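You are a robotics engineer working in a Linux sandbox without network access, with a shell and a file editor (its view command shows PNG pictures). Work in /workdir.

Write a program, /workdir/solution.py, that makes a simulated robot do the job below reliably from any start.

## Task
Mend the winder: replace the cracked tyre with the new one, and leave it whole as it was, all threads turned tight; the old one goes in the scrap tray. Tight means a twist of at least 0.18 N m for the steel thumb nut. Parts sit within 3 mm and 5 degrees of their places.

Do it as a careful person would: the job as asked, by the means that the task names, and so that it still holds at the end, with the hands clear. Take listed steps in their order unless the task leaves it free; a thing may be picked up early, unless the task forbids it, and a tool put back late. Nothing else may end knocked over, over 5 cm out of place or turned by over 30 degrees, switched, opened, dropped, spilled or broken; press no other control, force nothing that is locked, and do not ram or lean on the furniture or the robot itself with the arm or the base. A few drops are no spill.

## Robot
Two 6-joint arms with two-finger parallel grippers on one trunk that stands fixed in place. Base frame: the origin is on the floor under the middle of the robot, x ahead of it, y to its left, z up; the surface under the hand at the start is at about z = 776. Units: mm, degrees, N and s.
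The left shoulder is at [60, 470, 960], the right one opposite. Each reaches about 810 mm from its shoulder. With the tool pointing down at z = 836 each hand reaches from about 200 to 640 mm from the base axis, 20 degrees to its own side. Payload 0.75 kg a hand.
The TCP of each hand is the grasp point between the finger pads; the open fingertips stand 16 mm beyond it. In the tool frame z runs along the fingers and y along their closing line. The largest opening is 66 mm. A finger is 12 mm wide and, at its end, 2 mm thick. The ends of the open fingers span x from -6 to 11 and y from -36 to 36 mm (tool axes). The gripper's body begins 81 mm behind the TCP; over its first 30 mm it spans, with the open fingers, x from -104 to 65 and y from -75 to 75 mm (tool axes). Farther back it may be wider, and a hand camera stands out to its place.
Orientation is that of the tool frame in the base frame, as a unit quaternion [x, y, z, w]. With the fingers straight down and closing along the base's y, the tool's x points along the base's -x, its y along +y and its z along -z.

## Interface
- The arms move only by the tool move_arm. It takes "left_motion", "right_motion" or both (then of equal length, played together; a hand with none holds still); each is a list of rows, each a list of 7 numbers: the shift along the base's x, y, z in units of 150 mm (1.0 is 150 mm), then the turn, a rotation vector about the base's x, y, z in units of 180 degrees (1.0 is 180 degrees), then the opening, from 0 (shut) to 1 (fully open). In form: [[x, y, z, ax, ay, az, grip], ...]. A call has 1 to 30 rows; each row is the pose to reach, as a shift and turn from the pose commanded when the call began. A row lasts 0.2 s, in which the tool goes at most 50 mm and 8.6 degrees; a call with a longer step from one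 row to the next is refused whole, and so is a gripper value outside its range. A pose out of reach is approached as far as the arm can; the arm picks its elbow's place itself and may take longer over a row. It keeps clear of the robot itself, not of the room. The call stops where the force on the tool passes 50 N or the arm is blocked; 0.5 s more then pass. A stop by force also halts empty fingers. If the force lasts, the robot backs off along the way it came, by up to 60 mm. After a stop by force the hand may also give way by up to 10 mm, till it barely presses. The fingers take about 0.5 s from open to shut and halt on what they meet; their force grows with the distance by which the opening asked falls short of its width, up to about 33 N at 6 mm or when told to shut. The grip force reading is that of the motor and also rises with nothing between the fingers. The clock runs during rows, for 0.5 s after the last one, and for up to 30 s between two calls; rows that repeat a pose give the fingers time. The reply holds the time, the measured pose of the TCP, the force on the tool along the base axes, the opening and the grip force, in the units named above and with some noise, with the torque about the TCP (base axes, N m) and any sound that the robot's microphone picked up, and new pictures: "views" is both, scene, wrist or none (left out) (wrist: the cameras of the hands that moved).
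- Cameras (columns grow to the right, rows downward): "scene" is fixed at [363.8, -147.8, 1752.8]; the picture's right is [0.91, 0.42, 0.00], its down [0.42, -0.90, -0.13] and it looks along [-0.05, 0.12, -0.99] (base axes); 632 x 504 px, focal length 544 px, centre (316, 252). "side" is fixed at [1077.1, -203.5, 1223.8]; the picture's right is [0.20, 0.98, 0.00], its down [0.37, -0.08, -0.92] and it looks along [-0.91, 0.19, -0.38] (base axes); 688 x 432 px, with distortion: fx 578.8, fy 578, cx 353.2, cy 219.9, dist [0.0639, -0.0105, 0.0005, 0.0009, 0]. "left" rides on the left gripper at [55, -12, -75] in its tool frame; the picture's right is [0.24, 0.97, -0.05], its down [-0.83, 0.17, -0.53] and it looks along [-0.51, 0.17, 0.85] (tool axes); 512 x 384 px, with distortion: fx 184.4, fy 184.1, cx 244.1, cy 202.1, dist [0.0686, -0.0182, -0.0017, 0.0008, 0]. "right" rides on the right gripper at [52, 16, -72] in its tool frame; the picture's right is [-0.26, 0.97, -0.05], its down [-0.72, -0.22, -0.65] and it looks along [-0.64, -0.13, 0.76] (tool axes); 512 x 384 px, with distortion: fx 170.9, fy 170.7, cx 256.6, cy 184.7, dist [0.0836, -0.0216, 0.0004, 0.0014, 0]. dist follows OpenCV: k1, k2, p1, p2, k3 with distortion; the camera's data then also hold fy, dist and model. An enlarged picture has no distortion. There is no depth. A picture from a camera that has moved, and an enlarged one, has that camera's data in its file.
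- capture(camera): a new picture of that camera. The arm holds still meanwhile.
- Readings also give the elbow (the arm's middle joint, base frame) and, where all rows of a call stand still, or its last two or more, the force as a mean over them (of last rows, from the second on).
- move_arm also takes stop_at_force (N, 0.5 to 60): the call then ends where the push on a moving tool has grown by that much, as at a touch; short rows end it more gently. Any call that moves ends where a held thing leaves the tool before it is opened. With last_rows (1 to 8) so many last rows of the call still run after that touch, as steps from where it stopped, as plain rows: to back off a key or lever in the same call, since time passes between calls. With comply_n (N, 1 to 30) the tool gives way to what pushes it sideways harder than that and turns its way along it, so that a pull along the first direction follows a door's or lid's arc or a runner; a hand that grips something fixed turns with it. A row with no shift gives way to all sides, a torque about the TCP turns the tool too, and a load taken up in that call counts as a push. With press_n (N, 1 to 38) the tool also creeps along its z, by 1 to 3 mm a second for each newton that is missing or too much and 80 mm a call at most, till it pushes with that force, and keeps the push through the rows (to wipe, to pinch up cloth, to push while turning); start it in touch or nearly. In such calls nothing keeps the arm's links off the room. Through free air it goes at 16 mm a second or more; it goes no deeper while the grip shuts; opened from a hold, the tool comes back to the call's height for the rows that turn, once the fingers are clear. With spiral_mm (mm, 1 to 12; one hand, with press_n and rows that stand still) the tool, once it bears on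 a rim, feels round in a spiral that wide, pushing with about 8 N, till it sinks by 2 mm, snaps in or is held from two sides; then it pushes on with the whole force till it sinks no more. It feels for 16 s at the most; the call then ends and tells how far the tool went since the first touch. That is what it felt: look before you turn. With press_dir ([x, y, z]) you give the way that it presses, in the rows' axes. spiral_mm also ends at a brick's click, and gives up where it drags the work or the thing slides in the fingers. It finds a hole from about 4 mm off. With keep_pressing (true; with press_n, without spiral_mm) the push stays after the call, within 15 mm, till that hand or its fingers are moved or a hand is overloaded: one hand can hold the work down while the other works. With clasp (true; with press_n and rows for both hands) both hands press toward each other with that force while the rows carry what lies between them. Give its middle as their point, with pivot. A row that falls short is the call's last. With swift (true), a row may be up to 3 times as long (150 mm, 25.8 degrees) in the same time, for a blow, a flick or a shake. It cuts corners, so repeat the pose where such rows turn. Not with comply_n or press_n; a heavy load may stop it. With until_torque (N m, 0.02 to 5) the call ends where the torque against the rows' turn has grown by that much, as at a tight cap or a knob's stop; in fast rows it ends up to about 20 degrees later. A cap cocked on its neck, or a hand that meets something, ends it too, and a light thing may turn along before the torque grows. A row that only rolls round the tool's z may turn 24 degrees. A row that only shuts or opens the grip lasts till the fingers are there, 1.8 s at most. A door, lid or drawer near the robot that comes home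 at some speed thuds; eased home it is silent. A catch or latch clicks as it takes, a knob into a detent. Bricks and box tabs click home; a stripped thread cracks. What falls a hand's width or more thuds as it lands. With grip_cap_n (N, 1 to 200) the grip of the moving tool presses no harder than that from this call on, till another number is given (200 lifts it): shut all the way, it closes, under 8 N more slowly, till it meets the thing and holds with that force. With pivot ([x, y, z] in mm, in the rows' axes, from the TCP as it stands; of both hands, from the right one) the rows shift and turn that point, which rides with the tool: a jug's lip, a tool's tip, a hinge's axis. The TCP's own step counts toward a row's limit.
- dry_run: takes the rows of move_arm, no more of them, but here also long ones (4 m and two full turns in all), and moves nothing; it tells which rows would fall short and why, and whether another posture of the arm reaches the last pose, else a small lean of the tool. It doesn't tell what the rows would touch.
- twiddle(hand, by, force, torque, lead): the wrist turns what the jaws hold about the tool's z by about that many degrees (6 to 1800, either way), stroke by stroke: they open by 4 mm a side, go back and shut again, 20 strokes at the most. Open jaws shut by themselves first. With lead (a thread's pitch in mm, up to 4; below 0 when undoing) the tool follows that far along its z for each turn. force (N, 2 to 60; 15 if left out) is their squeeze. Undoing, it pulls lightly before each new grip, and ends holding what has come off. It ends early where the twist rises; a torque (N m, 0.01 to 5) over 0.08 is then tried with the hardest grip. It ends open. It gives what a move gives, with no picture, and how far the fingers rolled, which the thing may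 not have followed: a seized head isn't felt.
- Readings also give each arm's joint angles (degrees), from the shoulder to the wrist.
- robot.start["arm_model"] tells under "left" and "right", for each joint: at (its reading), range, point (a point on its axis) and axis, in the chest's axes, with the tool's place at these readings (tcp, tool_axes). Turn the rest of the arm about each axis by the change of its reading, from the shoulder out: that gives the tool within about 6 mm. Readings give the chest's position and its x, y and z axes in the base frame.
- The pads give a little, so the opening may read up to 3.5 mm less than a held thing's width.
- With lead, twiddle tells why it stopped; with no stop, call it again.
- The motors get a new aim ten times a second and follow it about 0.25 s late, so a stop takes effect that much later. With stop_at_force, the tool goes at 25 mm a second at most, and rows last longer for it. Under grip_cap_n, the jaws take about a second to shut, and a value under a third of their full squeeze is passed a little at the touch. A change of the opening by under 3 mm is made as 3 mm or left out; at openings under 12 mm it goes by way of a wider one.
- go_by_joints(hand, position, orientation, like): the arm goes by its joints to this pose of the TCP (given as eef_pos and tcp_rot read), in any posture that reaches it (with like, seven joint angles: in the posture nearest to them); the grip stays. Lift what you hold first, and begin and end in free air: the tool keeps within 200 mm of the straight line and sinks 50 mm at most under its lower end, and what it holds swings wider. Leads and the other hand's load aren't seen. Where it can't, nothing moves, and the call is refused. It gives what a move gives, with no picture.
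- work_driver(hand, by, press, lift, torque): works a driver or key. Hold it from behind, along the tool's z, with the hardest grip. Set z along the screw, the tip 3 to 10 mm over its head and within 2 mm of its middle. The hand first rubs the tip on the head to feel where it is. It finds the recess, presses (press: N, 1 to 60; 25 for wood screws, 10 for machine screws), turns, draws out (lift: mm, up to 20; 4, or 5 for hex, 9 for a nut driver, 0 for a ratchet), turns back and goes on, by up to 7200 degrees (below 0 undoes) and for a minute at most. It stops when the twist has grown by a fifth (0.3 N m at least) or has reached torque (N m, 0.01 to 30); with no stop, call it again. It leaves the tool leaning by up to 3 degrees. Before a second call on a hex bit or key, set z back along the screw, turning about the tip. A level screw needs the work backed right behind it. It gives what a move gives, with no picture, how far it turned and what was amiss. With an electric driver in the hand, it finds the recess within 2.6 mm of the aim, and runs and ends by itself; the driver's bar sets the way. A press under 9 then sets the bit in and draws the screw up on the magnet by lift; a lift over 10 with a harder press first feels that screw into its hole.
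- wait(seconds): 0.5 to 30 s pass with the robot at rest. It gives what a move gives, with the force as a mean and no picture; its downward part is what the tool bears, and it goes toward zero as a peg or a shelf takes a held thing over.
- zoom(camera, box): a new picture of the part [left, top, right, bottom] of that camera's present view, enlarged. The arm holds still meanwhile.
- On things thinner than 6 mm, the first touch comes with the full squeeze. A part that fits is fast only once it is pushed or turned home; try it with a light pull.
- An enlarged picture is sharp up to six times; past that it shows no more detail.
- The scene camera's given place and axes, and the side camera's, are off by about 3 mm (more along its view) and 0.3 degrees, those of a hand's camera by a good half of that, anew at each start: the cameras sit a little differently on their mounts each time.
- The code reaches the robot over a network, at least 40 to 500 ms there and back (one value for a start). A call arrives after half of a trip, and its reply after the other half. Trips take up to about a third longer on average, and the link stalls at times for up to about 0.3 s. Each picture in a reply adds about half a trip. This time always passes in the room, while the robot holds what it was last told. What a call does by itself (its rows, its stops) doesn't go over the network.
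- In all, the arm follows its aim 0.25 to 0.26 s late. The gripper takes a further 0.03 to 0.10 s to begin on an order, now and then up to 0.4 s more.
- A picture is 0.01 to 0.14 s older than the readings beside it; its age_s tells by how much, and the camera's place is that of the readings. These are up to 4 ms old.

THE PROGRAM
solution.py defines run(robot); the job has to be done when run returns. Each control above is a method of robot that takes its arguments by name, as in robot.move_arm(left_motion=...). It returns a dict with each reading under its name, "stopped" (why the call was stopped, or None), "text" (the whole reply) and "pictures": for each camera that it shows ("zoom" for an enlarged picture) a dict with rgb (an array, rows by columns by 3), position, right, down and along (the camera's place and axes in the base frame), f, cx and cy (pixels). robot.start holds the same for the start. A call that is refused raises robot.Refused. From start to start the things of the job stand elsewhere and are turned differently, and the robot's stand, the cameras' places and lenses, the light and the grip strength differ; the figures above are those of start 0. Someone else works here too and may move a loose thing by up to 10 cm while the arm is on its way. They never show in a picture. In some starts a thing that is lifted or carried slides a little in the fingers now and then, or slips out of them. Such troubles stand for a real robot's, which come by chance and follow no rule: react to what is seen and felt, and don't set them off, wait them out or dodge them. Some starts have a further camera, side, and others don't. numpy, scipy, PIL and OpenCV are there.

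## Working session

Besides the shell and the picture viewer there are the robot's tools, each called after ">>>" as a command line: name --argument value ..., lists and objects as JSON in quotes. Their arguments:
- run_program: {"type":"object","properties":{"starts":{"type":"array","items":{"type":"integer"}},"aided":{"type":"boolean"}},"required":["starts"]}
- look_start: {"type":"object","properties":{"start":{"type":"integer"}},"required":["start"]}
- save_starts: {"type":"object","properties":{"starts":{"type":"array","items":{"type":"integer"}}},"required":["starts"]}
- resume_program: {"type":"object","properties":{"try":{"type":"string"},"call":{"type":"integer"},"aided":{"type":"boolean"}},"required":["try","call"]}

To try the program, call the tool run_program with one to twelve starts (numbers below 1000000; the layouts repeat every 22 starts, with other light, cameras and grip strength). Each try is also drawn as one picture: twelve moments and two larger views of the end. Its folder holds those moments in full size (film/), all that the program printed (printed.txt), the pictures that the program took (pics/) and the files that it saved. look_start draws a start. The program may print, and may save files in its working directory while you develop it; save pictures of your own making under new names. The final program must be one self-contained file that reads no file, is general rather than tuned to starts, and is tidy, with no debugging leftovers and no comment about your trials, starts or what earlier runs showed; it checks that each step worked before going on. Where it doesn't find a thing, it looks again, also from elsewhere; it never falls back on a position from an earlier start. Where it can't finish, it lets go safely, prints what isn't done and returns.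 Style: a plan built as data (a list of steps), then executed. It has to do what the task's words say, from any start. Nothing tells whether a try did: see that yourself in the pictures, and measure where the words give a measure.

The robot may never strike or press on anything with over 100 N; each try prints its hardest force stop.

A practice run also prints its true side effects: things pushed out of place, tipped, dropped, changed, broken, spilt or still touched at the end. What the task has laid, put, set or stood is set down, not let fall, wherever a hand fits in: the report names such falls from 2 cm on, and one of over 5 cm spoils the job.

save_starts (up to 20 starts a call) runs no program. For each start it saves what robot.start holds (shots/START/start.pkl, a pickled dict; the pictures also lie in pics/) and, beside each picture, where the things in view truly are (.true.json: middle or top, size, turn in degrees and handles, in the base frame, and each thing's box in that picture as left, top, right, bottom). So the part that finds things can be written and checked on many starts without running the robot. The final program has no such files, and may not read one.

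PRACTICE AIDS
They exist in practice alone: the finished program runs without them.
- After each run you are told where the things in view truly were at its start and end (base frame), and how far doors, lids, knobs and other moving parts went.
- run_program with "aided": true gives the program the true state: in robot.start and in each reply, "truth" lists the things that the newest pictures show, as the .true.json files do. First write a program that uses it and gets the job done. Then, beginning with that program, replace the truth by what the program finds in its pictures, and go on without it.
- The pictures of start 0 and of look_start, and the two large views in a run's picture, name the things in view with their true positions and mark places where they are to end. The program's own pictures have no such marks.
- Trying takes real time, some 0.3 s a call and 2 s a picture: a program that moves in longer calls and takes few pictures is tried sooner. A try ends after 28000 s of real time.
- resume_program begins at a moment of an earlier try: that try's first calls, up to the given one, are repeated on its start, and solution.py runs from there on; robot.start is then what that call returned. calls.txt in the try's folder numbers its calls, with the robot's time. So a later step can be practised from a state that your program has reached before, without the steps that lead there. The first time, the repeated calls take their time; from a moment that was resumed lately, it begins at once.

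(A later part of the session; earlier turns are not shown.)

View /workdir/m.png

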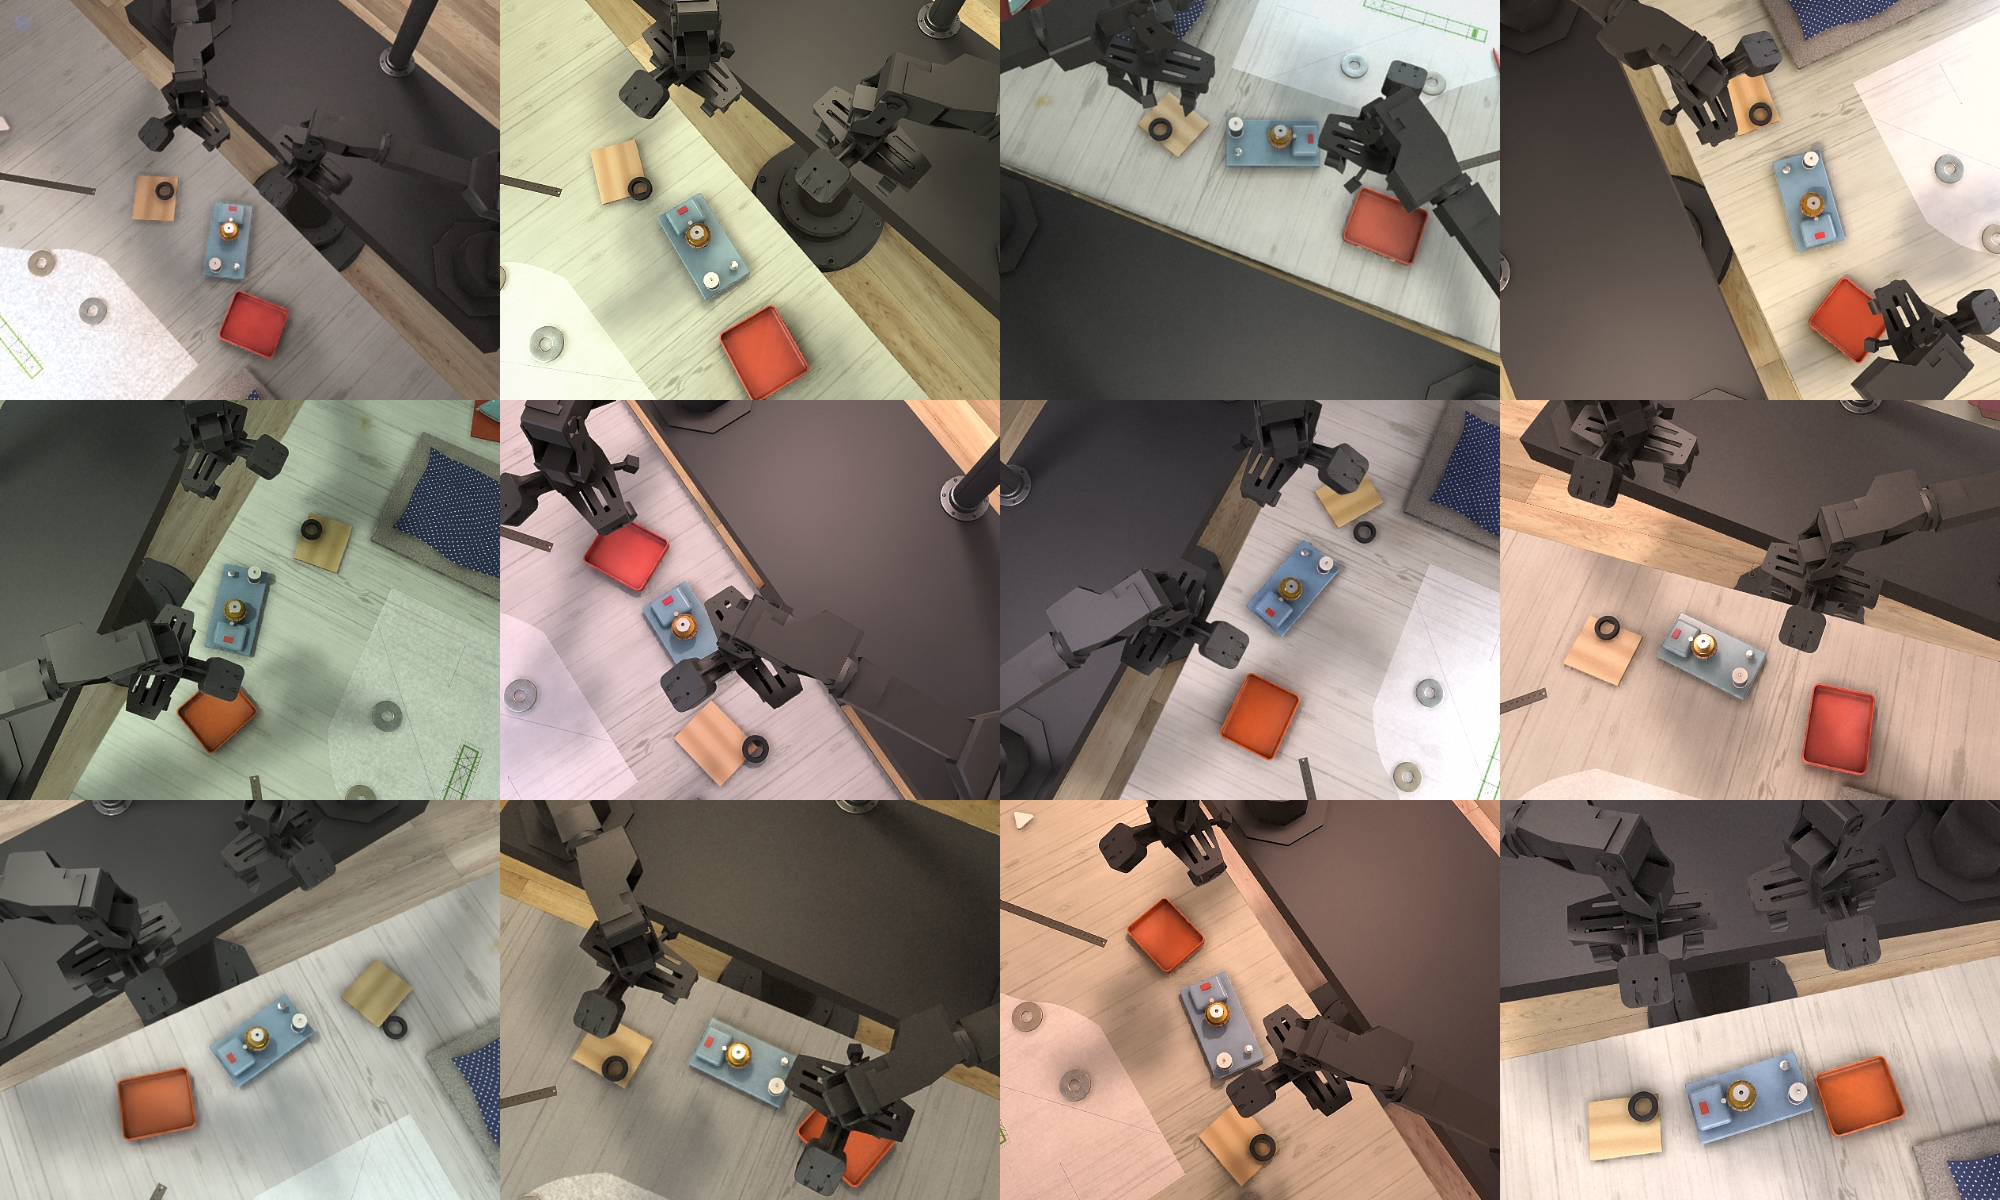

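```bash
cd /workdir; cat > solution.py <<'E'
import numpy as np, cv2, pickle
from scipy.spatial.transform import Rotation as Rot
def proj(p,X):
    d=np.asarray(X,float)-p['position']
    z=d@p['along']
    return np.array([p['cx']+p['f']*(d@p['right'])/z,p['cy']+p['f']*(d@p['down'])/z]),p['f']/z
def run(robot):
    s=robot.start
    print(s['truth'])
    T={t['name']:t for t in (s['truth']['things'] if isinstance(s['truth'],dict) else s['truth'])}
    nut=np.array(T['steel thumb nut']['centre'])
    for cam in ['side','scene']:
        for n,r in [('brass clamp disc',45),('table bobbin winder',110),('new tyre',45)]:
            u,k=proj(s['pictures'][cam],T[n]['centre'])
            z=robot.zoom(camera=cam,box=[int(u[0]-r*k),int(u[1]-r*k),int(u[0]+r*k),int(u[1]+r*k)])
            print(z['text']); print({a:(b if a!='rgb' else b.shape) for a,b in z['pictures']['zoom'].items()},u,k*r)
    p=np.array(s['right_eef_pos'])
    tgt=nut+[0,0,50]
    rows=[list((tgt-p)/150*(i+1)/10)+[0,0,0,1] for i in range(10)]
    r=robot.move_arm(right_motion=rows,views='wrist')
    print(r['text'],tgt,list(r))
    z=robot.zoom(camera='right',box=[180,80,330,230])
    print({a:(b if a!='rgb' else b.shape) for a,b in z['pictures']['zoom'].items()})
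    r=robot.capture(camera='side')
    print(r['text'],r['truth'])
E
```

```text
(no output)
```

>>> run_program --starts '[0]' --aided true

```text
start 0: the program ran to its end; ended at 6 s after 9 calls; force stops 0; side effects: none; picture: runs/003_start0/film.png
truly, at the start (base frame, mm): table bobbin winder middle [397.0, -50.0, 808.0], turned -40.0 degrees; new tyre middle [471.0, -271.0, 789.0], turned 9.0 degrees; brass clamp disc middle [406.0, -57.0, 829.0], turned -40.0 degrees; steel thumb nut middle [406.0, -57.0, 840.0], turned -40.0 degrees; cracked tyre middle [406.0, -57.0, 819.0], turned -40.0 degrees; scrap top [472.0, 136.0, 780.0], turned 100.0 degrees; scrap tray middle [472.0, 136.0, 787.0], turned 100.0 degrees; spare tyre board middle [467.0, -257.0, 779.0], turned 72.0 degrees
truly, at the end (base frame, mm): table bobbin winder middle [397.0, -50.0, 808.0], turned -40.0 degrees; new tyre middle [471.0, -271.0, 789.0], turned 9.0 degrees; brass clamp disc middle [406.0, -57.0, 829.0], turned -40.0 degrees; steel thumb nut middle [406.0, -57.0, 840.0], turned -40.0 degrees; cracked tyre middle [406.0, -57.0, 819.0], turned -40.0 degrees; scrap top [472.0, 136.0, 780.0], turned 100.0 degrees; scrap tray middle [472.0, 136.0, 787.0], turned 100.0 degrees; spare tyre board middle [467.0, -257.0, 779.0], turned 72.0 degrees; steel washer middle [727.0, -121.0, 778.0], turned 116.0 degrees; steel washer middle [736.0, -289.0, 778.0], turned 46.0 degrees
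8]
right_tcp_rot: [-0.001, 1.0, -0.005, -0.005]
right_ft_force: [-13.8, -15.3, -1.0]
right_torque: [-0.17, 0.11, -0.02]
right_grip_width: 66.0
right_finger_force: 0.0
right_joint angles: [50.1, 41.0, 0.0, 60.0, 0.1, 79.9, 49.9]
right_elbow: [215.2, -285.0, 1148.1]
right joints allow a turn about the tool's z of: [120.0, -220.0]
chest position: [-0.2, -0.0, 960.0]
chest axes: [[1.0, 0.0, 0.0], [0.0, 1.0, 0.0], [0.0, 0.0, 1.0]] [406. -57. 890.] ['stopped', 'text', 'clock', 'left_eef_pos', 'left_tcp_rot', 'left_ft_force', 'left_torque', 'left_grip_width', 'left_finger_force', 'left_joint angles', 'left_elbow', 'right_eef_pos', 'right_tcp_rot', 'right_ft_force', 'right_torque', 'right_grip_width', 'right_finger_force', 'right_joint angles', 'right_elbow', "right joints allow a turn about the tool's z of", 'chest position', 'chest axes', 'truth', 'pictures']
{'position': array([351.5, -44.8, 962. ]), 'right': array([0.2539, 0.9666, 0.035 ]), 'down': array([ 0.7312, -0.2154,  0.6473]), 'along': array([ 0.6331, -0.1387, -0.7616]), 'f': 445.5, 'cx': 260.3, 'cy': 266.3, 'age_s': 0.022, 'rgb': (384, 512, 3)}
taken [{'name': 'table bobbin winder', 'centre': [397.0, -50.0, 808.0], 'size': [182.0, 96.0, 65.0], 'yaw': -40.0, 'tilt': 0, 'foot_top_z': [776.0, 841.0]}, {'name': 'new tyre', 'centre': [471.0, -271.0, 789.0], 'size': [46.0, 46.0, 11.0], 'yaw': 9.0, 'tilt': 0, 'foot_top_z': [783.0, 794.0]}, {'name': 'brass clamp disc', 'centre': [406.0, -57.0, 829.0], 'size': [36.0, 36.0, 9.0], 'yaw': -40.0, 'tilt': 0, 'foot_top_z': [824.0, 833.0]}, {'name': 'steel thumb nut', 'centre': [406.0, -57.0, 840.0], 'size': [25.0, 25.0, 13.0], 'yaw': -40.0, 'tilt': 0, 'foot_top_z': [833.0, 846.0]}, {'name': 'cracked tyre', 'centre': [406.0, -57.0, 819.0], 'size': [46.0, 46.0, 11.0], 'yaw': -40.0, 'tilt':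 0, 'foot_top_z': [814.0, 824.0]}, {'name': 'scrap', 'top': [472.0, 136.0, 780.0], 'size': [129.0, 108.0], 'yaw': 100.0}, {'name': 'scrap tray', 'centre': [472.0, 136.0, 787.0], 'size': [136.0, 114.0, 23.0], 'yaw': 100.0, 'tilt': 0, 'foot_top_z': [775.0, 799.0]}, {'name': 'spare tyre board', 'centre': [467.0, -257.0, 779.0], 'size': [114.0, 99.0, 8.0], 'yaw': 72.0, 'tilt': 0, 'foot_top_z': [775.0, 783.0]}, {'name': 'steel washer', 'centre': [727.0, -121.0, 778.0], 'size': [58.0, 58.0, 4.0], 'yaw': 116.0, 'tilt': 0, 'foot_top_z': [776.0, 780.0]}, {'name': 'steel washer', 'centre': [736.0, -289.0, 778.0], 'size': [58.0, 58.0, 4.0], 'yaw': 46.0, 'tilt': 0, 'foot_top_z': [776.0, 780.0]}]
```

```bash
cd /workdir; ls -R runs | head -50; cat runs/003_start0/calls.txt; sed -n 2,40p runs/003_start0/printed.txt | cut -c1-400
```

```text
runs:
003_start0

runs/003_start0:
calls.txt
film
film.png
pics
printed.txt
solution.py

runs/003_start0/film:
00_0s.png
01_0s.png
02_0s.png
03_5s.png
04_5s.png
05_5s.png
06_5s.png
07_5s.png
08_5s.png
09_6s.png
10_6s.png
11_6s.png

runs/003_start0/pics:
000_left.json
000_left.png
000_right.json
000_right.png
000_scene.json
000_scene.png
000_side.json
000_side.png
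001_zoom.json
001_zoom.png
002_zoom.json
002_zoom.png
003_zoom.json
003_zoom.png
004_zoom.json
004_zoom.png
005_zoom.json
005_zoom.png
006_zoom.json
006_zoom.png
007_right.json
007_right.png
009_zoom.json
009_zoom.png
1 0.2 s zoom
2 0.6 s zoom
3 1.0 s zoom
4 1.4 s zoom
5 1.8 s zoom
6 2.3 s zoom
7 5.2 s move_arm
8 5.6 s zoom
9 6.0 s capture
6.57 times; it has an f, cx and cy of its own
{'position': array([1077.1, -203.5, 1223.8]), 'right': array([0.2018, 0.9794, 0.    ]), 'down': array([ 0.3736, -0.077 , -0.9244]), 'along': array([-0.9054,  0.1866, -0.3815]), 'f': 3805.3, 'cx': 309.2, 'cy': -277.1, 'age_s': 0.065, 'rgb': (433, 688, 3)} [359.1342162  295.75255004] 33.155668038210976
2.74 times; it has an f, cx and cy of its own
{'position': array([1077.1, -203.5, 1223.8]), 'right': array([0.2018, 0.9794, 0.    ]), 'down': array([ 0.3736, -0.077 , -0.9244]), 'along': array([-0.9054,  0.1866, -0.3815]), 'f': 1583.3, 'cx': 320.0, 'cy': -14.0, 'age_s': 0.095, 'rgb': (433, 688, 3)} [362.6375224  305.28254465] 79.28437940073572
5.90 times; it has an f, cx and cy of its own
{'position': array([1077.1, -203.5, 1223.8]), 'right': array([0.2018, 0.9794, 0.    ]), 'down': array([ 0.3736, -0.077 , -0.9244]), 'along': array([-0.9054,  0.1866, -0.3815]), 'f': 3413.1, 'cx': 1257.6, 'cy': -650.4, 'age_s': 0.039, 'rgb': (433, 688, 3)} [197.85670279 368.86797243] 37.1002577560563
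9.51 times; it has an f, cx and cy of its own
{'position': array([ 363.8, -147.8, 1752.8]), 'right': array([0.9069, 0.4213, 0.    ]), 'down': array([ 0.4179, -0.8996, -0.1268]), 'along': array([-0.0534,  0.115 , -0.9919]), 'f': 5173.8, 'cx': -107.2, 'cy': -38.0, 'age_s': 0.033, 'rgb': (504, 632, 3)} [361.03744044 283.24482355] 26.48388099786163
4.00 times; it has an f, cx and cy of its own
{'position': array([ 363.8, -147.8, 1752.8]), 'right': array([0.9069, 0.4213, 0.    ]), 'down': array([ 0.4179, -0.8996, -0.1268]), 'along': array([-0.0534,  0.115 , -0.9919]), 'f': 2176.3, 'cx': 154.0, 'cy': 148.0, 'age_s': 0.053, 'rgb': (504, 632, 3)} [356.98891644 278.26407069] 63.225921277659054
9.69 times; it has an f, cx and cy of its own
{'position': array([ 363.8, -147.8, 1752.8]), 'right': array([0.9069, 0.4213, 0.    ]), 'down': array([ 0.4179, -0.8996, -0.1268]), 'along': array([-0.0534,  0.115 , -0.9919]), 'f': 5273.3, 'cx': 64.0, 'cy': -1308.5, 'age_s': 0.037, 'rgb': (504, 632, 3)} [342.33923186 413.4916353 ] 26.15583874017662
clock: 5.2
left_eef_pos: [336.4, 112.1, 1031.0]
left_tcp_rot: [0.0, 1.0, 0.004, -0.003]
left_ft_force: [6.2, -7.5, 5.0]
left_torque: [0.19, 0.23, -0.01]
left_grip_width: 66.0
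left_finger_force: 0.1
left_joint angles: [52.3, 19.1, 0.0, 69.6, 0.0, 91.9, 52.2]
left_elbow: [153.9, 348.1, 1224.1]
right_eef_pos: [402.0, -60.8, 890.8]
right_tcp_rot: [-0.001, 1.0, -0.005, -0.005]
right_ft_force: [-13.8, -15.3, -1.0]
right_torque: [-0.17, 0.11, -0.02]
right_grip_width: 66.0
right_finger_force: 0.0
right_joint angles: [50.1, 41.0, 0.0, 60.0, 0.1, 79.9, 49.9]
right_elbow: [215.2, -285.0, 1148.1]
right joints allow a turn about the tool's z of: [120.0, -220.0]
chest position: [-0.2, -0.0, 960.0]
chest axes: [[1.0, 0.0, 0.0], [0.0, 1.0, 0.0], [0.0, 0.0, 1.0]] [406. -57. 890.] ['stopped', 'text', 'clock', 'left_eef_pos', 'left_tcp_rot', 'left_ft_force', 'left_torque', 'left_grip_width', 'left_finger_force', 'left_joint angles', 'left_elbow', 'right_eef_pos', 'right_tcp_rot', 'right_ft_force', 'right_torque', 'right_grip_width', 'right_finger_force', 'right_joint angles', 'right_elbow', "rig
{'position': array([351.5, -44.8, 962. ]), 'right': array([0.2539, 0.9666, 0.035 ]), 'down': array([ 0.7312, -0.2154,  0.6473]), 'along': array([ 0.6331, -0.1387, -0.7616]), 'f': 445.5, 'cx': 260.3, 'cy': 266.3, 'age_s': 0.022, 'rgb': (384, 512, 3)}
taken [{'name': 'table bobbin winder', 'centre': [397.0, -50.0, 808.0], 'size': [182.0, 96.0, 65.0], 'yaw': -40.0, 'tilt': 0, 'foot_top_z': [776.0, 841.0]}, {'name': 'new tyre', 'centre': [471.0, -271.0, 789.0], 'size': [46.0, 46.0, 11.0], 'yaw': 9.0, 'tilt': 0, 'foot_top_z': [783.0, 794.0]}, {'name': 'brass clamp disc', 'centre': [406.0, -57.0, 829.0], 'size': [36.0, 36.0, 9.0], 'yaw': -40.0, 'ti
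```

```bash
cd /workdir; cat > mont.py <<'E'
import sys,cv2,numpy as np
# usage: mont.py out cols w files...
out,cols,w=sys.argv[1],int(sys.argv[2]),int(sys.argv[3]);fs=sys.argv[4:]
h=w*3//4;ims=[]
for f in fs:
    im=cv2.imread(f);k=min(w/im.shape[1],h/im.shape[0]);im=cv2.resize(im,None,fx=k,fy=k,interpolation=cv2.INTER_AREA if k<1 else cv2.INTER_CUBIC)
    c=np.zeros((h,w,3),np.uint8);c[:im.shape[0],:im.shape[1]]=im[:h,:w]
    cv2.putText(c,f.split('/')[-1][:-4][:40],(3,14),0,.45,(0,255,255),1);ims.append(c)
while len(ims)%cols: ims.append(np.zeros_like(ims[0]))
cv2.imwrite(out,np.vstack([np.hstack(ims[j:j+cols]) for j in range(0,len(ims),cols)]))
E
P=runs/003_start0/pics; python3 mont.py m.png 3 600 $P/00{1,2,3,4,5}_zoom.png $P/007_right.png $P/009_zoom.png runs/003_start0/film/11_6s.png
```

```text
(no output)
```

View /workdir/m.png

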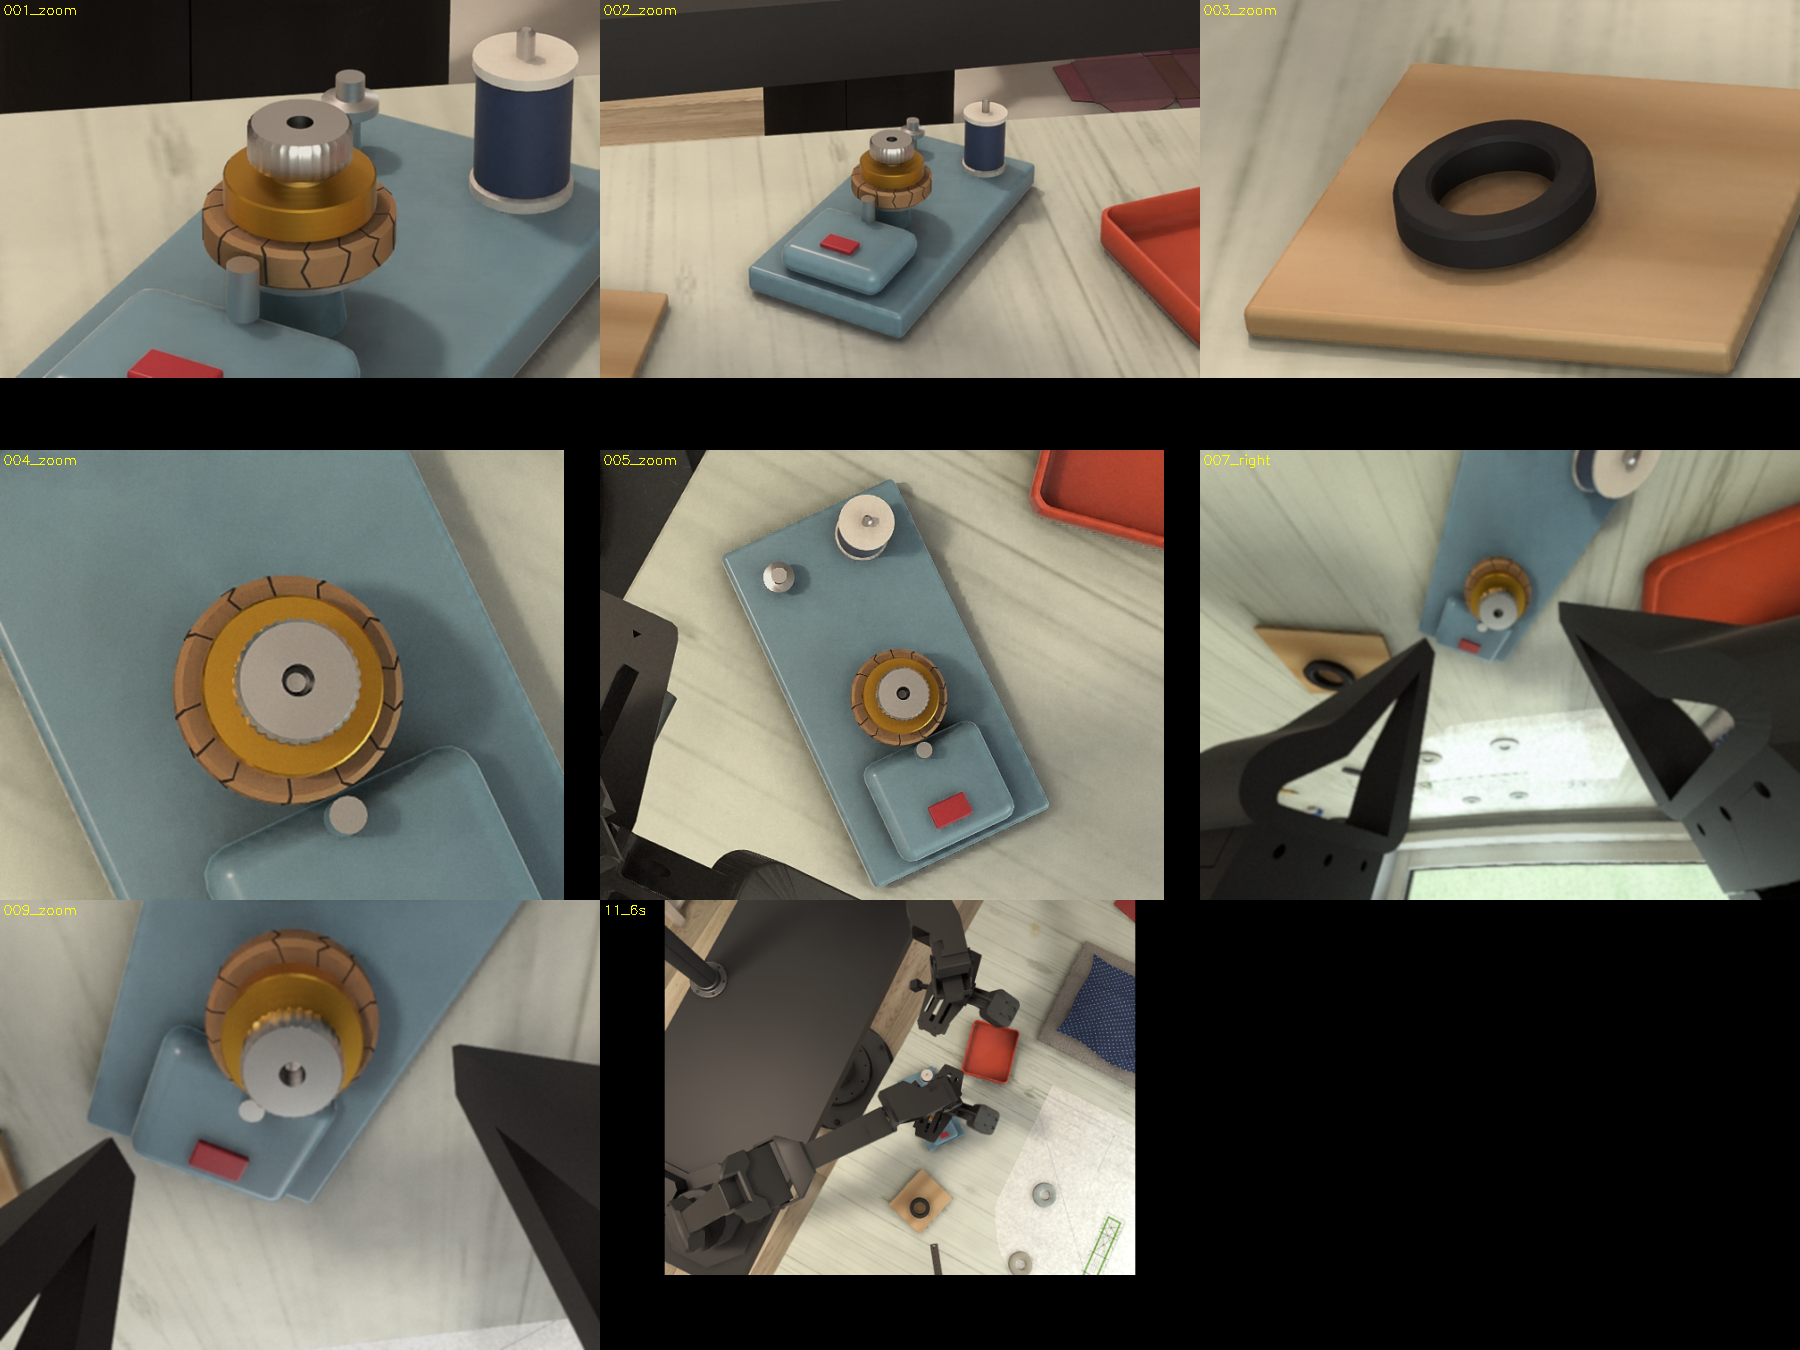

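```bash
mkdir -p /workdir/dev; cd /workdir; cat > dev/rec.py <<'E'

# ---- dev recorder ----
import pickle as _pk, traceback as _tb
class _Rec:
    def __init__(s,robot):
        s._r=robot; s.start=robot.start; s.Refused=robot.Refused; s.log=[('start',{},s._pack(robot.start))]
    def _pack(s,r):
        if not isinstance(r,dict): return r
        r=dict(r)
        r['pictures']={c:{**p,'rgb':cv2.imencode('.png',p['rgb'])[1]} for c,p in (r.get('pictures') or {}).items()}
        return r
    def __getattr__(s,n):
        f=getattr(s._r,n)
        def g(**k):
            r=f(**k); s.log.append((n,k,s._pack(r))); return r
        return g
_run=run
def run(robot):
    global REC
    REC=rec=_Rec(robot)
    try: _run(rec)
    except Exception: print(_tb.format_exc())
    finally: _pk.dump(rec.log,open('log.pkl','wb'))
E
cat > dev/e1.py <<'E'
import numpy as np, cv2
from scipy.spatial.transform import Rotation as Rot
np.set_printoptions(precision=2,suppress=True,linewidth=200)
DOWN=Rot.from_quat([0,1,0,0])
class A:
    def __init__(s,robot,side):
        s.r=robot;s.side=side;s.last=robot.start
        s.p=np.array(s.last[side+'_eef_pos']);s.R=Rot.from_quat(s.last[side+'_tcp_rot']);s.g=1
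    def go(s,p=None,R=None,g=None,n=None,hold=0,**k):
        p=s.p if p is None else np.array(p,float);R=s.R if R is None else R
        if g is not None: s.g=g
        d=p-s.p;w=(R*s.R.inv()).as_rotvec(degrees=True)
        n=n or int(max(np.linalg.norm(d)/30,np.linalg.norm(w)/8))+1
        rows=[list(d/150*min(i+1,n)/n)+list(w/180*min(i+1,n)/n)+[s.g] for i in range(n+hold)]
        s.last=s.r.move_arm(**{s.side+'_motion':rows},**k);s.p=p;s.R=R
        s.show();return s.last
    def show(s):
        l=s.last;S=s.side
        print(l['clock'],s.p,'err',np.array(l[S+'_eef_pos'])-s.p,(Rot.from_quat(l[S+'_tcp_rot'])*s.R.inv()).as_rotvec(degrees=True),'F',l[S+'_ft_force'],l[S+'_torque'],'w',l[S+'_grip_width'],l[S+'_finger_force'],l['stopped'] or '')
def Z(a): return Rot.from_euler('z',a,degrees=True)
E
cat > dev/x.py <<'E'
def run(robot):
    a=A(robot,'right')
    c=np.array([406,-57,885.])
    a.go(c,DOWN)
    for i in range(3):
        a.last=robot.wait(seconds=1);a.show()
    for ax in range(3):
        print('axis',ax)
        for d in [1,1,1,1,1,1,-1,-1,-1,-1,-1,-1,-1,-1,-1,-1,-1,-1,6]:
            a.go(a.p+np.eye(3)[ax]*d)
    for y in [-90,-45,0,45,90,135,180]:
        a.go(c,Z(y)*DOWN,views='wrist')
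        robot.zoom(camera='right',box=[100,0,400,225])
    for g in [1,.7,.55,.38,0]:
        a.go(c+[0,0,10],Z(45)*DOWN,g=g,hold=3)
        robot.zoom(camera='right',box=[160,80,360,230])
    a.go(c+[0,0,60],g=1,views='wrist')
    a.go(c+[-50,-50,30],g=1,views='wrist')
    a.go(c+[50,-50,30],g=1,views='wrist')
    a.go(c+[-50,50,30],g=1,views='wrist')
    print(robot.dry_run(right_motion=[[1,1,0,0,0,0,1]]))
E
cat dev/e1.py dev/x.py dev/rec.py > solution.py
```

```text
(no output)
```

>>> run_program --starts '[0]' --aided true

```text
start 0: the program ran to its end; ended at 105 s after 90 calls; force stops 0; side effects: none; picture: runs/004_start0/film.png
truly, at the start (base frame, mm): table bobbin winder middle [397.0, -50.0, 808.0], turned -40.0 degrees; new tyre middle [471.0, -271.0, 789.0], turned 9.0 degrees; brass clamp disc middle [406.0, -57.0, 829.0], turned -40.0 degrees; steel thumb nut middle [406.0, -57.0, 840.0], turned -40.0 degrees; cracked tyre middle [406.0, -57.0, 819.0], turned -40.0 degrees; scrap top [472.0, 136.0, 780.0], turned 100.0 degrees; scrap tray middle [472.0, 136.0, 787.0], turned 100.0 degrees; spare tyre board middle [467.0, -257.0, 779.0], turned 72.0 degrees
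truly, at the end (base frame, mm): table bobbin winder middle [397.0, -50.0, 808.0], turned -40.0 degrees; new tyre middle [471.0, -271.0, 789.0], turned 9.0 degrees; brass clamp disc middle [406.0, -57.0, 829.0], turned -40.0 degrees; steel thumb nut middle [406.0, -57.0, 840.0], turned -40.0 degrees; cracked tyre middle [406.0, -57.0, 819.0], turned -40.0 degrees; scrap top [472.0, 136.0, 780.0], turned 100.0 degrees; scrap tray middle [472.0, 136.0, 787.0], turned 100.0 degrees; spare tyre board middle [467.0, -257.0, 779.0], turned 72.0 degrees; steel washer middle [727.0, -121.0, 778.0], turned 116.0 degrees
.3   1.94 -0.08] F [-5.9, -6.3, -6.3] [0.25, -0.3, 0.04] w 45.9 0.1 
93.1 [406. -57. 895.] err [ -4.3  -4.8 -17. ] [-1.3   1.94 -0.08] F [-5.4, -6.5, -6.4] [0.35, -0.17, -0.02] w 36.0 0.1 
95.3 [406. -57. 895.] err [ -4.4  -4.9 -16.6] [-1.3   1.94 -0.08] F [-5.6, -6.9, -6.1] [0.34, -0.17, -0.04] w 25.1 0.0 
97.7 [406. -57. 895.] err [ -4.4  -4.9 -16.6] [-1.3   1.94 -0.08] F [-3.4, -4.8, -5.2] [0.24, -0.12, -0.01] w 0.0 26.2 
99.3 [406. -57. 945.] err [ -2.5  -3.4 -24.4] [-1.64  2.17  0.03] F [-1.0, 0.3, -7.8] [0.22, -0.28, -0.03] w 66.0 0.0 
100.8 [ 356. -107.  915.] err [ -1.4  -3.9 -13.8] [-1.11  1.77 -0.08] F [12.1, 15.0, -0.7] [-0.24, 0.14, 0.06] w 66.0 0.0 
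102.6 [ 456. -107.  915.] err [-5.8 -2.2 -1.7] [0.35 0.64 0.03] F [-16.2, -13.5, -2.4] [0.2, -0.34, 0.0] w 66.0 0.1 
104.5 [356.  -7. 915.] err [ 1.1 -4.2  1.8] [0.35 0.64 0.03] F [-14.0, -21.3, -4.0] [0.3, -0.17, 0.01] w 66.0 0.1 
{'stopped': None, 'text': 'right hand would fall short: row 1 (row 1: the arm is stretched; short by 175.0 mm and 0.0 degrees; no clear posture reaches the last pose from here)', 'right hand would fall short': 'row 1 (row 1: the arm is stretched; short by 175.0 mm and 0.0 degrees; no clear posture reaches the last pose from here)', 'truth': [{'name': 'table bobbin winder', 'centre': [397.0, -50.0, 808.0], 'size': [182.0, 96.0, 65.0], 'yaw': -40.0, 'tilt': 0, 'foot_top_z': [776.0, 841.0]}, {'name': 'new tyre', 'centre': [471.0, -271.0, 789.0], 'size': [46.0, 46.0, 11.0], 'yaw': 9.0, 'tilt': 0, 'foot_top_z': [783.0, 794.0]}, {'name': 'brass clamp disc', 'centre': [406.0, -57.0, 829.0], 'size': [36.0, 36.0, 9.0], 'yaw': -40.0, 'tilt': 0, 'foot_top_z': [824.0, 833.0]}, {'name': 'steel thumb nut', 'centre': [406.0, -57.0, 840.0], 'size': [25.0, 25.0, 13.0], 'yaw': -40.0, 'tilt': 0, 'foot_top_z': [833.0, 846.0]}, {'name': 'cracked tyre', 'centre': [406.0, -57.0, 819.0], 'size': [46.0, 46.0, 11.0], 'yaw': -40.0, 'tilt': 0, 'foot_top_z': [814.0, 824.0]}, {'name': 'scrap', 'top': [472.0, 136.0, 780.0], 'size': [129.0, 108.0], 'yaw': 100.0}, {'name': 'scrap tray', 'centre': [472.0, 136.0, 787.0], 'size': [136.0, 114.0, 23.0], 'yaw': 100.0, 'tilt': 0, 'foot_top_z': [775.0, 799.0]}, {'name': 'spare tyre board', 'centre': [467.0, -257.0, 779.0], 'size': [114.0, 99.0, 8.0], 'yaw': 72.0, 'tilt': 0, 'foot_top_z': [775.0, 783.0]}, {'name': 'steel washer', 'centre': [727.0, -121.0, 778.0], 'size': [58.0, 58.0, 4.0], 'yaw': 116.0, 'tilt': 0, 'foot_top_z': [776.0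, 780.0]}], 'pictures': {}}
```

```bash
cd /workdir; ls runs/004_start0; head -74 runs/004_start0/printed.txt | tr -s ' ' | cut -c1-125
```

```text
calls.txt
film
film.png
log.pkl
pics
printed.txt
solution.py
2.5 [406. -57. 885.] err [-5.2 -5.3 0.8] [-0.34 0.34 0.11] F [-13.2, -14.8, -1.0] [-0.27, 0.33, -0.02] w 66.0 0.1 
4.3 [406. -57. 885.] err [-4.8 -4.7 0.2] [-0.34 0.34 0.11] F [-13.4, -15.0, 0.7] [-0.22, 0.31, -0.02] w 66.0 0.1 
6.1 [406. -57. 885.] err [-4.8 -4.7 0.2] [-0.34 0.34 0.11] F [-13.3, -15.7, -0.3] [-0.23, 0.34, -0.04] w 66.0 0.1 
7.9 [406. -57. 885.] err [-4.8 -4.7 0.2] [-0.34 0.34 0.11] F [-13.7, -14.5, -0.2] [-0.2, 0.3, 0.0] w 66.0 0.1 
axis 0
8.9 [407. -57. 885.] err [-4.8 -3.8 0.2] [-0.34 0.23 0.11] F [-13.3, -15.6, -0.3] [-0.05, 0.18, -0.01] w 66.0 0.1 
9.9 [408. -57. 885.] err [-4.9 -2.6 -0.2] [-0.23 0.11 0.11] F [-14.2, -16.9, -1.6] [0.13, -0.04, -0.02] w 66.0 0.0 
10.8 [409. -57. 885.] err [-5.2 -1.5 -0.4] [-0.11 0.11 0.11] F [-15.1, -16.4, -2.0] [0.26, -0.09, -0.01] w 66.0 0.0 
11.8 [410. -57. 885.] err [-6.2 -1.5 -0.4] [-0.11 0.11 0.11] F [-14.7, -16.6, -1.3] [0.26, -0.13, -0.02] w 66.0 0.0 
12.8 [411. -57. 885.] err [-5. -1.3 0. ] [0. 0. 0.] F [-15.7, -16.2, -2.0] [0.36, -0.19, -0.04] w 66.0 0.0 
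13.8 [412. -57. 885.] err [-5. -1.4 -1.1] [0. 0. 0.] F [-15.2, -16.4, -3.1] [0.32, -0.18, -0.03] w 66.0 0.0 
14.8 [411. -57. 885.] err [-3.9 -1.4 -1.1] [0. 0. 0.] F [-15.2, -17.2, -2.7] [0.34, -0.18, -0.01] w 66.0 0.0 
15.8 [410. -57. 885.] err [-2.9 -1.4 -1.1] [0. 0. 0.] F [2.3, 2.9, 2.0] [-0.05, 0.18, -0.04] w 66.0 0.1 
16.8 [409. -57. 885.] err [-3.1 -2.6 -3.2] [-0.34 0.23 0. ] F [6.9, 8.6, 3.6] [-0.2, 0.3, 0.01] w 66.0 0.1 
17.8 [408. -57. 885.] err [-2.4 -2.8 -3.8] [-0.34 0.34 0. ] F [6.4, 9.1, 3.7] [-0.22, 0.33, -0.02] w 66.0 0.1 
18.8 [407. -57. 885.] err [-2.1 -3.9 -5.9] [-0.46 0.46 0. ] F [5.8, 6.4, 2.0] [-0.15, 0.24, 0.01] w 66.0 0.0 
19.8 [406. -57. 885.] err [-1.9 -4.7 -7.5] [-0.57 0.46 0. ] F [9.6, 10.1, 2.0] [-0.22, 0.33, 0.02] w 66.0 0.0 
20.8 [405. -57. 885.] err [-1.5 -4.4 -8. ] [-0.57 0.46 0. ] F [9.2, 10.1, 2.6] [-0.23, 0.32, 0.03] w 66.0 0.1 
21.8 [404. -57. 885.] err [-1. -4. -8.] [-0.57 0.46 0. ] F [8.7, 9.5, 2.2] [-0.23, 0.29, 0.0] w 66.0 0.0 
22.8 [403. -57. 885.] err [-1.5 -4. -9.6] [-0.8 0.57 0. ] F [10.7, 11.6, 1.1] [-0.2, 0.34, -0.02] w 66.0 0.0 
23.8 [402. -57. 885.] err [ -2.2 -4.1 -11.6] [-0.92 0.8 0. ] F [11.8, 13.5, 1.1] [-0.22, 0.32, -0.01] w 66.0 0.1 
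24.7 [401. -57. 885.] err [ -2. -4.3 -12.4] [-1.03 0.8 0. ] F [12.0, 14.3, 1.2] [-0.22, 0.31, -0.03] w 66.0 0.0 
25.7 [400. -57. 885.] err [ -2.7 -5. -15.1] [-1.26 1.03 0. ] F [14.1, 16.2, 0.6] [-0.23, 0.32, 0.01] w 66.0 0.0 
26.7 [406. -57. 885.] err [ -6.2 -4.4 -11.7] [-1.03 0.8 0. ] F [-7.8, -9.7, -4.8] [0.37, -0.16, -0.06] w 66.0 0.1 
axis 1
27.8 [406. -56. 885.] err [-4.7 -3.7 -7.8] [-0.69 0.57 0. ] F [-7.4, -10.3, -2.8] [0.3, -0.16, -0.02] w 66.0 0.0 
28.8 [406. -55. 885.] err [-4.7 -4.7 -7.8] [-0.69 0.57 0. ] F [-8.5, -9.7, -2.9] [0.24, -0.11, -0.02] w 66.0 0.1 
29.8 [406. -54. 885.] err [-3.5 -4.5 -5.4] [-0.46 0.46 0. ] F [-8.9, -11.1, -2.6] [0.3, -0.09, -0.02] w 66.0 0.0 
30.8 [406. -53. 885.] err [-2.4 -4.1 -2.2] [-0.23 0.11 0. ] F [-12.9, -16.3, -2.6] [0.36, -0.2, -0.02] w 66.0 0.1 
31.8 [406. -52. 885.] err [-1.5 -3.4 0.1] [0. 0. 0.] F [-14.2, -18.4, -2.3] [0.32, -0.2, -0.04] w 66.0 0.1 
32.8 [406. -51. 885.] err [-1.4 -4.3 0. ] [0. 0. 0.] F [-14.6, -18.0, -2.2] [0.35, -0.18, 0.02] w 66.0 0.0 
33.9 [406. -52. 885.] err [-1.4 -3.3 0. ] [0. 0. 0.] F [-3.1, -4.0, 2.5] [-0.07, 0.12, -0.01] w 66.0 0.2 
34.8 [406. -53. 885.] err [-1.4 -2.3 0. ] [0. 0. 0.] F [1.0, 0.9, 3.2] [-0.16, 0.26, -0.01] w 66.0 0.0 
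35.8 [406. -54. 885.] err [-1.6 -1.7 -1.2] [-0.11 0.11 0. ] F [4.7, 6.3, 4.7] [-0.2, 0.31, -0.04] w 66.0 0.1 
36.8 [406. -55. 885.] err [-2.2 -1.7 -3.2] [-0.23 0.23 0. ] F [6.2, 7.5, 4.1] [-0.21, 0.34, -0.04] w 66.0 0.1 
37.8 [406. -56. 885.] err [-3.4 -2.2 -5.2] [-0.46 0.46 0. ] F [8.9, 9.8, 2.7] [-0.19, 0.31, -0.06] w 66.0 0.0 
38.8 [406. -57. 885.] err [-3.4 -1.3 -5.5] [-0.46 0.46 0. ] F [9.0, 10.3, 2.7] [-0.19, 0.32, -0.04] w 66.0 0.0 
39.8 [406. -58. 885.] err [-4.6 -1.5 -9.5] [-0.8 0.57 0. ] F [9.4, 12.0, 2.1] [-0.24, 0.29, -0.04] w 66.0 0.1 
40.8 [406. -59. 885.] err [-4.2 -1. -9.9] [-0.69 0.57 0. ] F [9.9, 12.6, 1.4] [-0.27, 0.27, -0.04] w 66.0 0.2 
41.8 [406. -60. 885.] err [ -4.6 -2. -12.4] [-1.03 0.8 0. ] F [10.9, 14.1, 0.8] [-0.28, 0.31, -0.06] w 66.0 0.0 
42.8 [406. -61. 885.] err [ -4.5 -2.1 -13.7] [-1.15 0.92 0. ] F [12.1, 14.9, 0.7] [-0.22, 0.3, -0.05] w 66.0 0.2 
43.8 [406. -62. 885.] err [ -5.1 -3.1 -16.4] [-1.37 1.15 0. ] F [14.5, 16.7, -1.0] [-0.24, 0.3, -0.05] w 66.0 0.0 
44.8 [406. -63. 885.] err [ -5.8 -3.1 -18.6] [-1.6 1.26 0. ] F [15.3, 18.0, -0.4] [-0.27, 0.3, -0.05] w 66.0 0.0 
45.8 [406. -57. 885.] err [ -3.4 -5.7 -12.5] [-1.03 0.8 0. ] F [-8.0, -9.1, -4.3] [0.35, -0.19, -0.01] w 66.0 0.1 
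axis 2
46.8 [406. -57. 886.] err [ -3.6 -5.6 -13.1] [-1.03 0.8 0. ] F [-3.4, -4.2, -4.0] [0.37, -0.18, 0.0] w 66.0 0.0 
47.8 [406. -57. 887.] err [ -3.6 -5.6 -12.6] [-1.03 0.92 0. ] F [-6.8, -9.9, -4.7] [0.34, -0.14, -0.02] w 66.0 0.0 
48.7 [406. -57. 888.] err [ -3.6 -5. -12. ] [-1.03 0.92 0. ] F [-7.9, -9.2, -4.4] [0.35, -0.14, -0.04] w 66.0 0.0 
49.7 [406. -57. 889.] err [ -3.6 -5. -12.7] [-1.15 0.92 0. ] F [-7.1, -9.1, -4.4] [0.34, -0.19, -0.02] w 66.0 0.0 
50.7 [406. -57. 890.] err [ -3.5 -5.1 -12.9] [-1.15 0.92 0. ] F [-6.7, -8.1, -4.9] [0.36, -0.2, 0.01] w 66.0 0.1 
51.7 [406. -57. 891.] err [ -3.5 -5.1 -13.4] [-1.15 0.92 0. ] F [-6.6, -7.5, -6.1] [0.39, -0.2, 0.0] w 66.0 0.1 
52.7 [406. -57. 890.] err [ -3.5 -5.1 -12.4] [-1.15 0.92 0. ] F [-3.8, -4.7, -2.4] [0.11, 0.06, 0.0] w 66.0 0.0 
53.7 [406. -57. 889.] err [ -3.5 -5.1 -11.4] [-1.15 0.92 0. ] F [-2.1, -2.1, -1.4] [-0.09, 0.21, -0.04] w 66.0 0.1 
54.7 [406. -57. 888.] err [ -3.4 -5. -10.4] [-1.15 0.92 0. ] F [0.5, 0.0, -1.3] [-0.21, 0.31, 0.0] w 66.0 0.1 
55.7 [406. -57. 887.] err [-3.1 -4.7 -9.4] [-1.03 0.8 0. ] F [1.1, -0.3, -0.7] [-0.27, 0.3, -0.03] w 66.0 0.1 
56.7 [406. -57. 886.] err [-2.6 -3.7 -8.7] [-0.69 0.57 0. ] F [6.5, 6.2, 1.5] [-0.24, 0.31, 0.02] w 66.0 0.1 
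57.7 [406. -57. 885.] err [-2.5 -3.6 -7.7] [-0.69 0.57 0. ] F [6.8, 7.0, 1.7] [-0.24, 0.29, -0.01] w 66.0 0.1 
58.7 [406. -57. 884.] err [-2. -3. -6.5] [-0.57 0.46 0. ] F [8.7, 10.6, 2.3] [-0.24, 0.33, -0.01] w 66.0 0.1 
59.7 [406. -57. 883.] err [-1.9 -3.1 -6.3] [-0.46 0.34 0. ] F [8.7, 10.4, 3.1] [-0.28, 0.32, -0.02] w 66.0 0.1 
60.7 [406. -57. 882.] err [-2.4 -3.7 -7.4] [-0.57 0.46 0. ] F [3.9, 4.7, 1.4] [-0.13, 0.22, -0.05] w 66.0 0.1 
61.7 [406. -57. 881.] err [-2.3 -3.7 -6.4] [-0.57 0.46 0.11] F [5.1, 5.1, 2.5] [-0.23, 0.28, 0.04] w 66.0 0.1 
62.7 [406. -57. 880.] err [-2. -3.3 -5.4] [-0.46 0.34 0.11] F [6.1, 7.0, 2.6] [-0.28, 0.32, -0.02] w 66.0 0.2 
63.7 [406. -57. 879.] err [-1.9 -3.2 -4.4] [-0.46 0.34 0.11] F [3.4, 3.1, 1.4] [-0.21, 0.31, 0.01] w 66.0 0.0 
64.7 [406. -57. 885.] err [ -2.5 -3.9 -10.4] [-0.57 0.46 0. ] F [-0.5, -1.6, -2.0] [0.35, -0.16, 0.02] w 66.0 0.1 
67.9 [406. -57. 885.] err [-2.7 -4. -4.7] [-1.46 0.16 -0. ] F [-5.0, -7.1, -1.0] [-0.01, 0.05, -0.01] w 66.0 0.0 
70.5 [406. -57. 885.] err [-2.2 -1.8 -4.7] [-1.02 -0.07 -0.28] F [4.8, 6.6, 1.6] [0.01, -0.03, 0.0] w 66.0 0.2 
73.1 [406. -57. 885.] err [-3.8 -1.8 -8.5] [-0.69 0.46 -0.34] F [0.1, 2.5, -0.1] [-0.11, 0.02, -0.02] w 66.0 0.0 
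75.6 [406. -57. 885.] err [-3.6 -2.1 -8.5] [-0.24 0.89 -0.59] F [-1.8, -2.8, -1.8] [0.33, -0.12, -0.05] w 66.0 0.0 
78.1 [406. -57. 885.] err [-3.8 -2.6 -2.6] [-0.41 1.54 -0.32] F [-13.5, -15.1, -2.4] [0.29, -0.24, -0.02] w 66.0 0.1 
80.7 [406. -57. 885.] err [-3.7 -3.1 -1. ] [-0.58 1.6 -0.43] F [-8.6, -8.6, 0.9] [0.04, 0.09, -0.01] w 66.0 0.0 
83.3 [406. -57. 885.] err [-1.7 -3.7 -0.4] [-1.26 1.37 -0.8 ] F [-1.6, -2.0, 2.5] [-0.12, 0.18, -0.05] w 66.0 0.1 
88.7 [406. -57. 895.] err [ -3.2 -3.8 -17.5] [-0.91 1.61 0.28] F [15.4, 17.3, 0.0] [-0.38, 0.17, 0.05] w 66.0 0.0 
90.9 [406. -57. 895.] err [ -4.3 -4.8 -17.3] [-1.3 1.94 -0.08] F [-5.9, -6.3, -6.3] [0.25, -0.3, 0.04] w 45.9 0.1 
93.1 [406. -57. 895.] err [ -4.3 -4.8 -17. ] [-1.3 1.94 -0.08] F [-5.4, -6.5, -6.4] [0.35, -0.17, -0.02] w 36.0 0.1 
```

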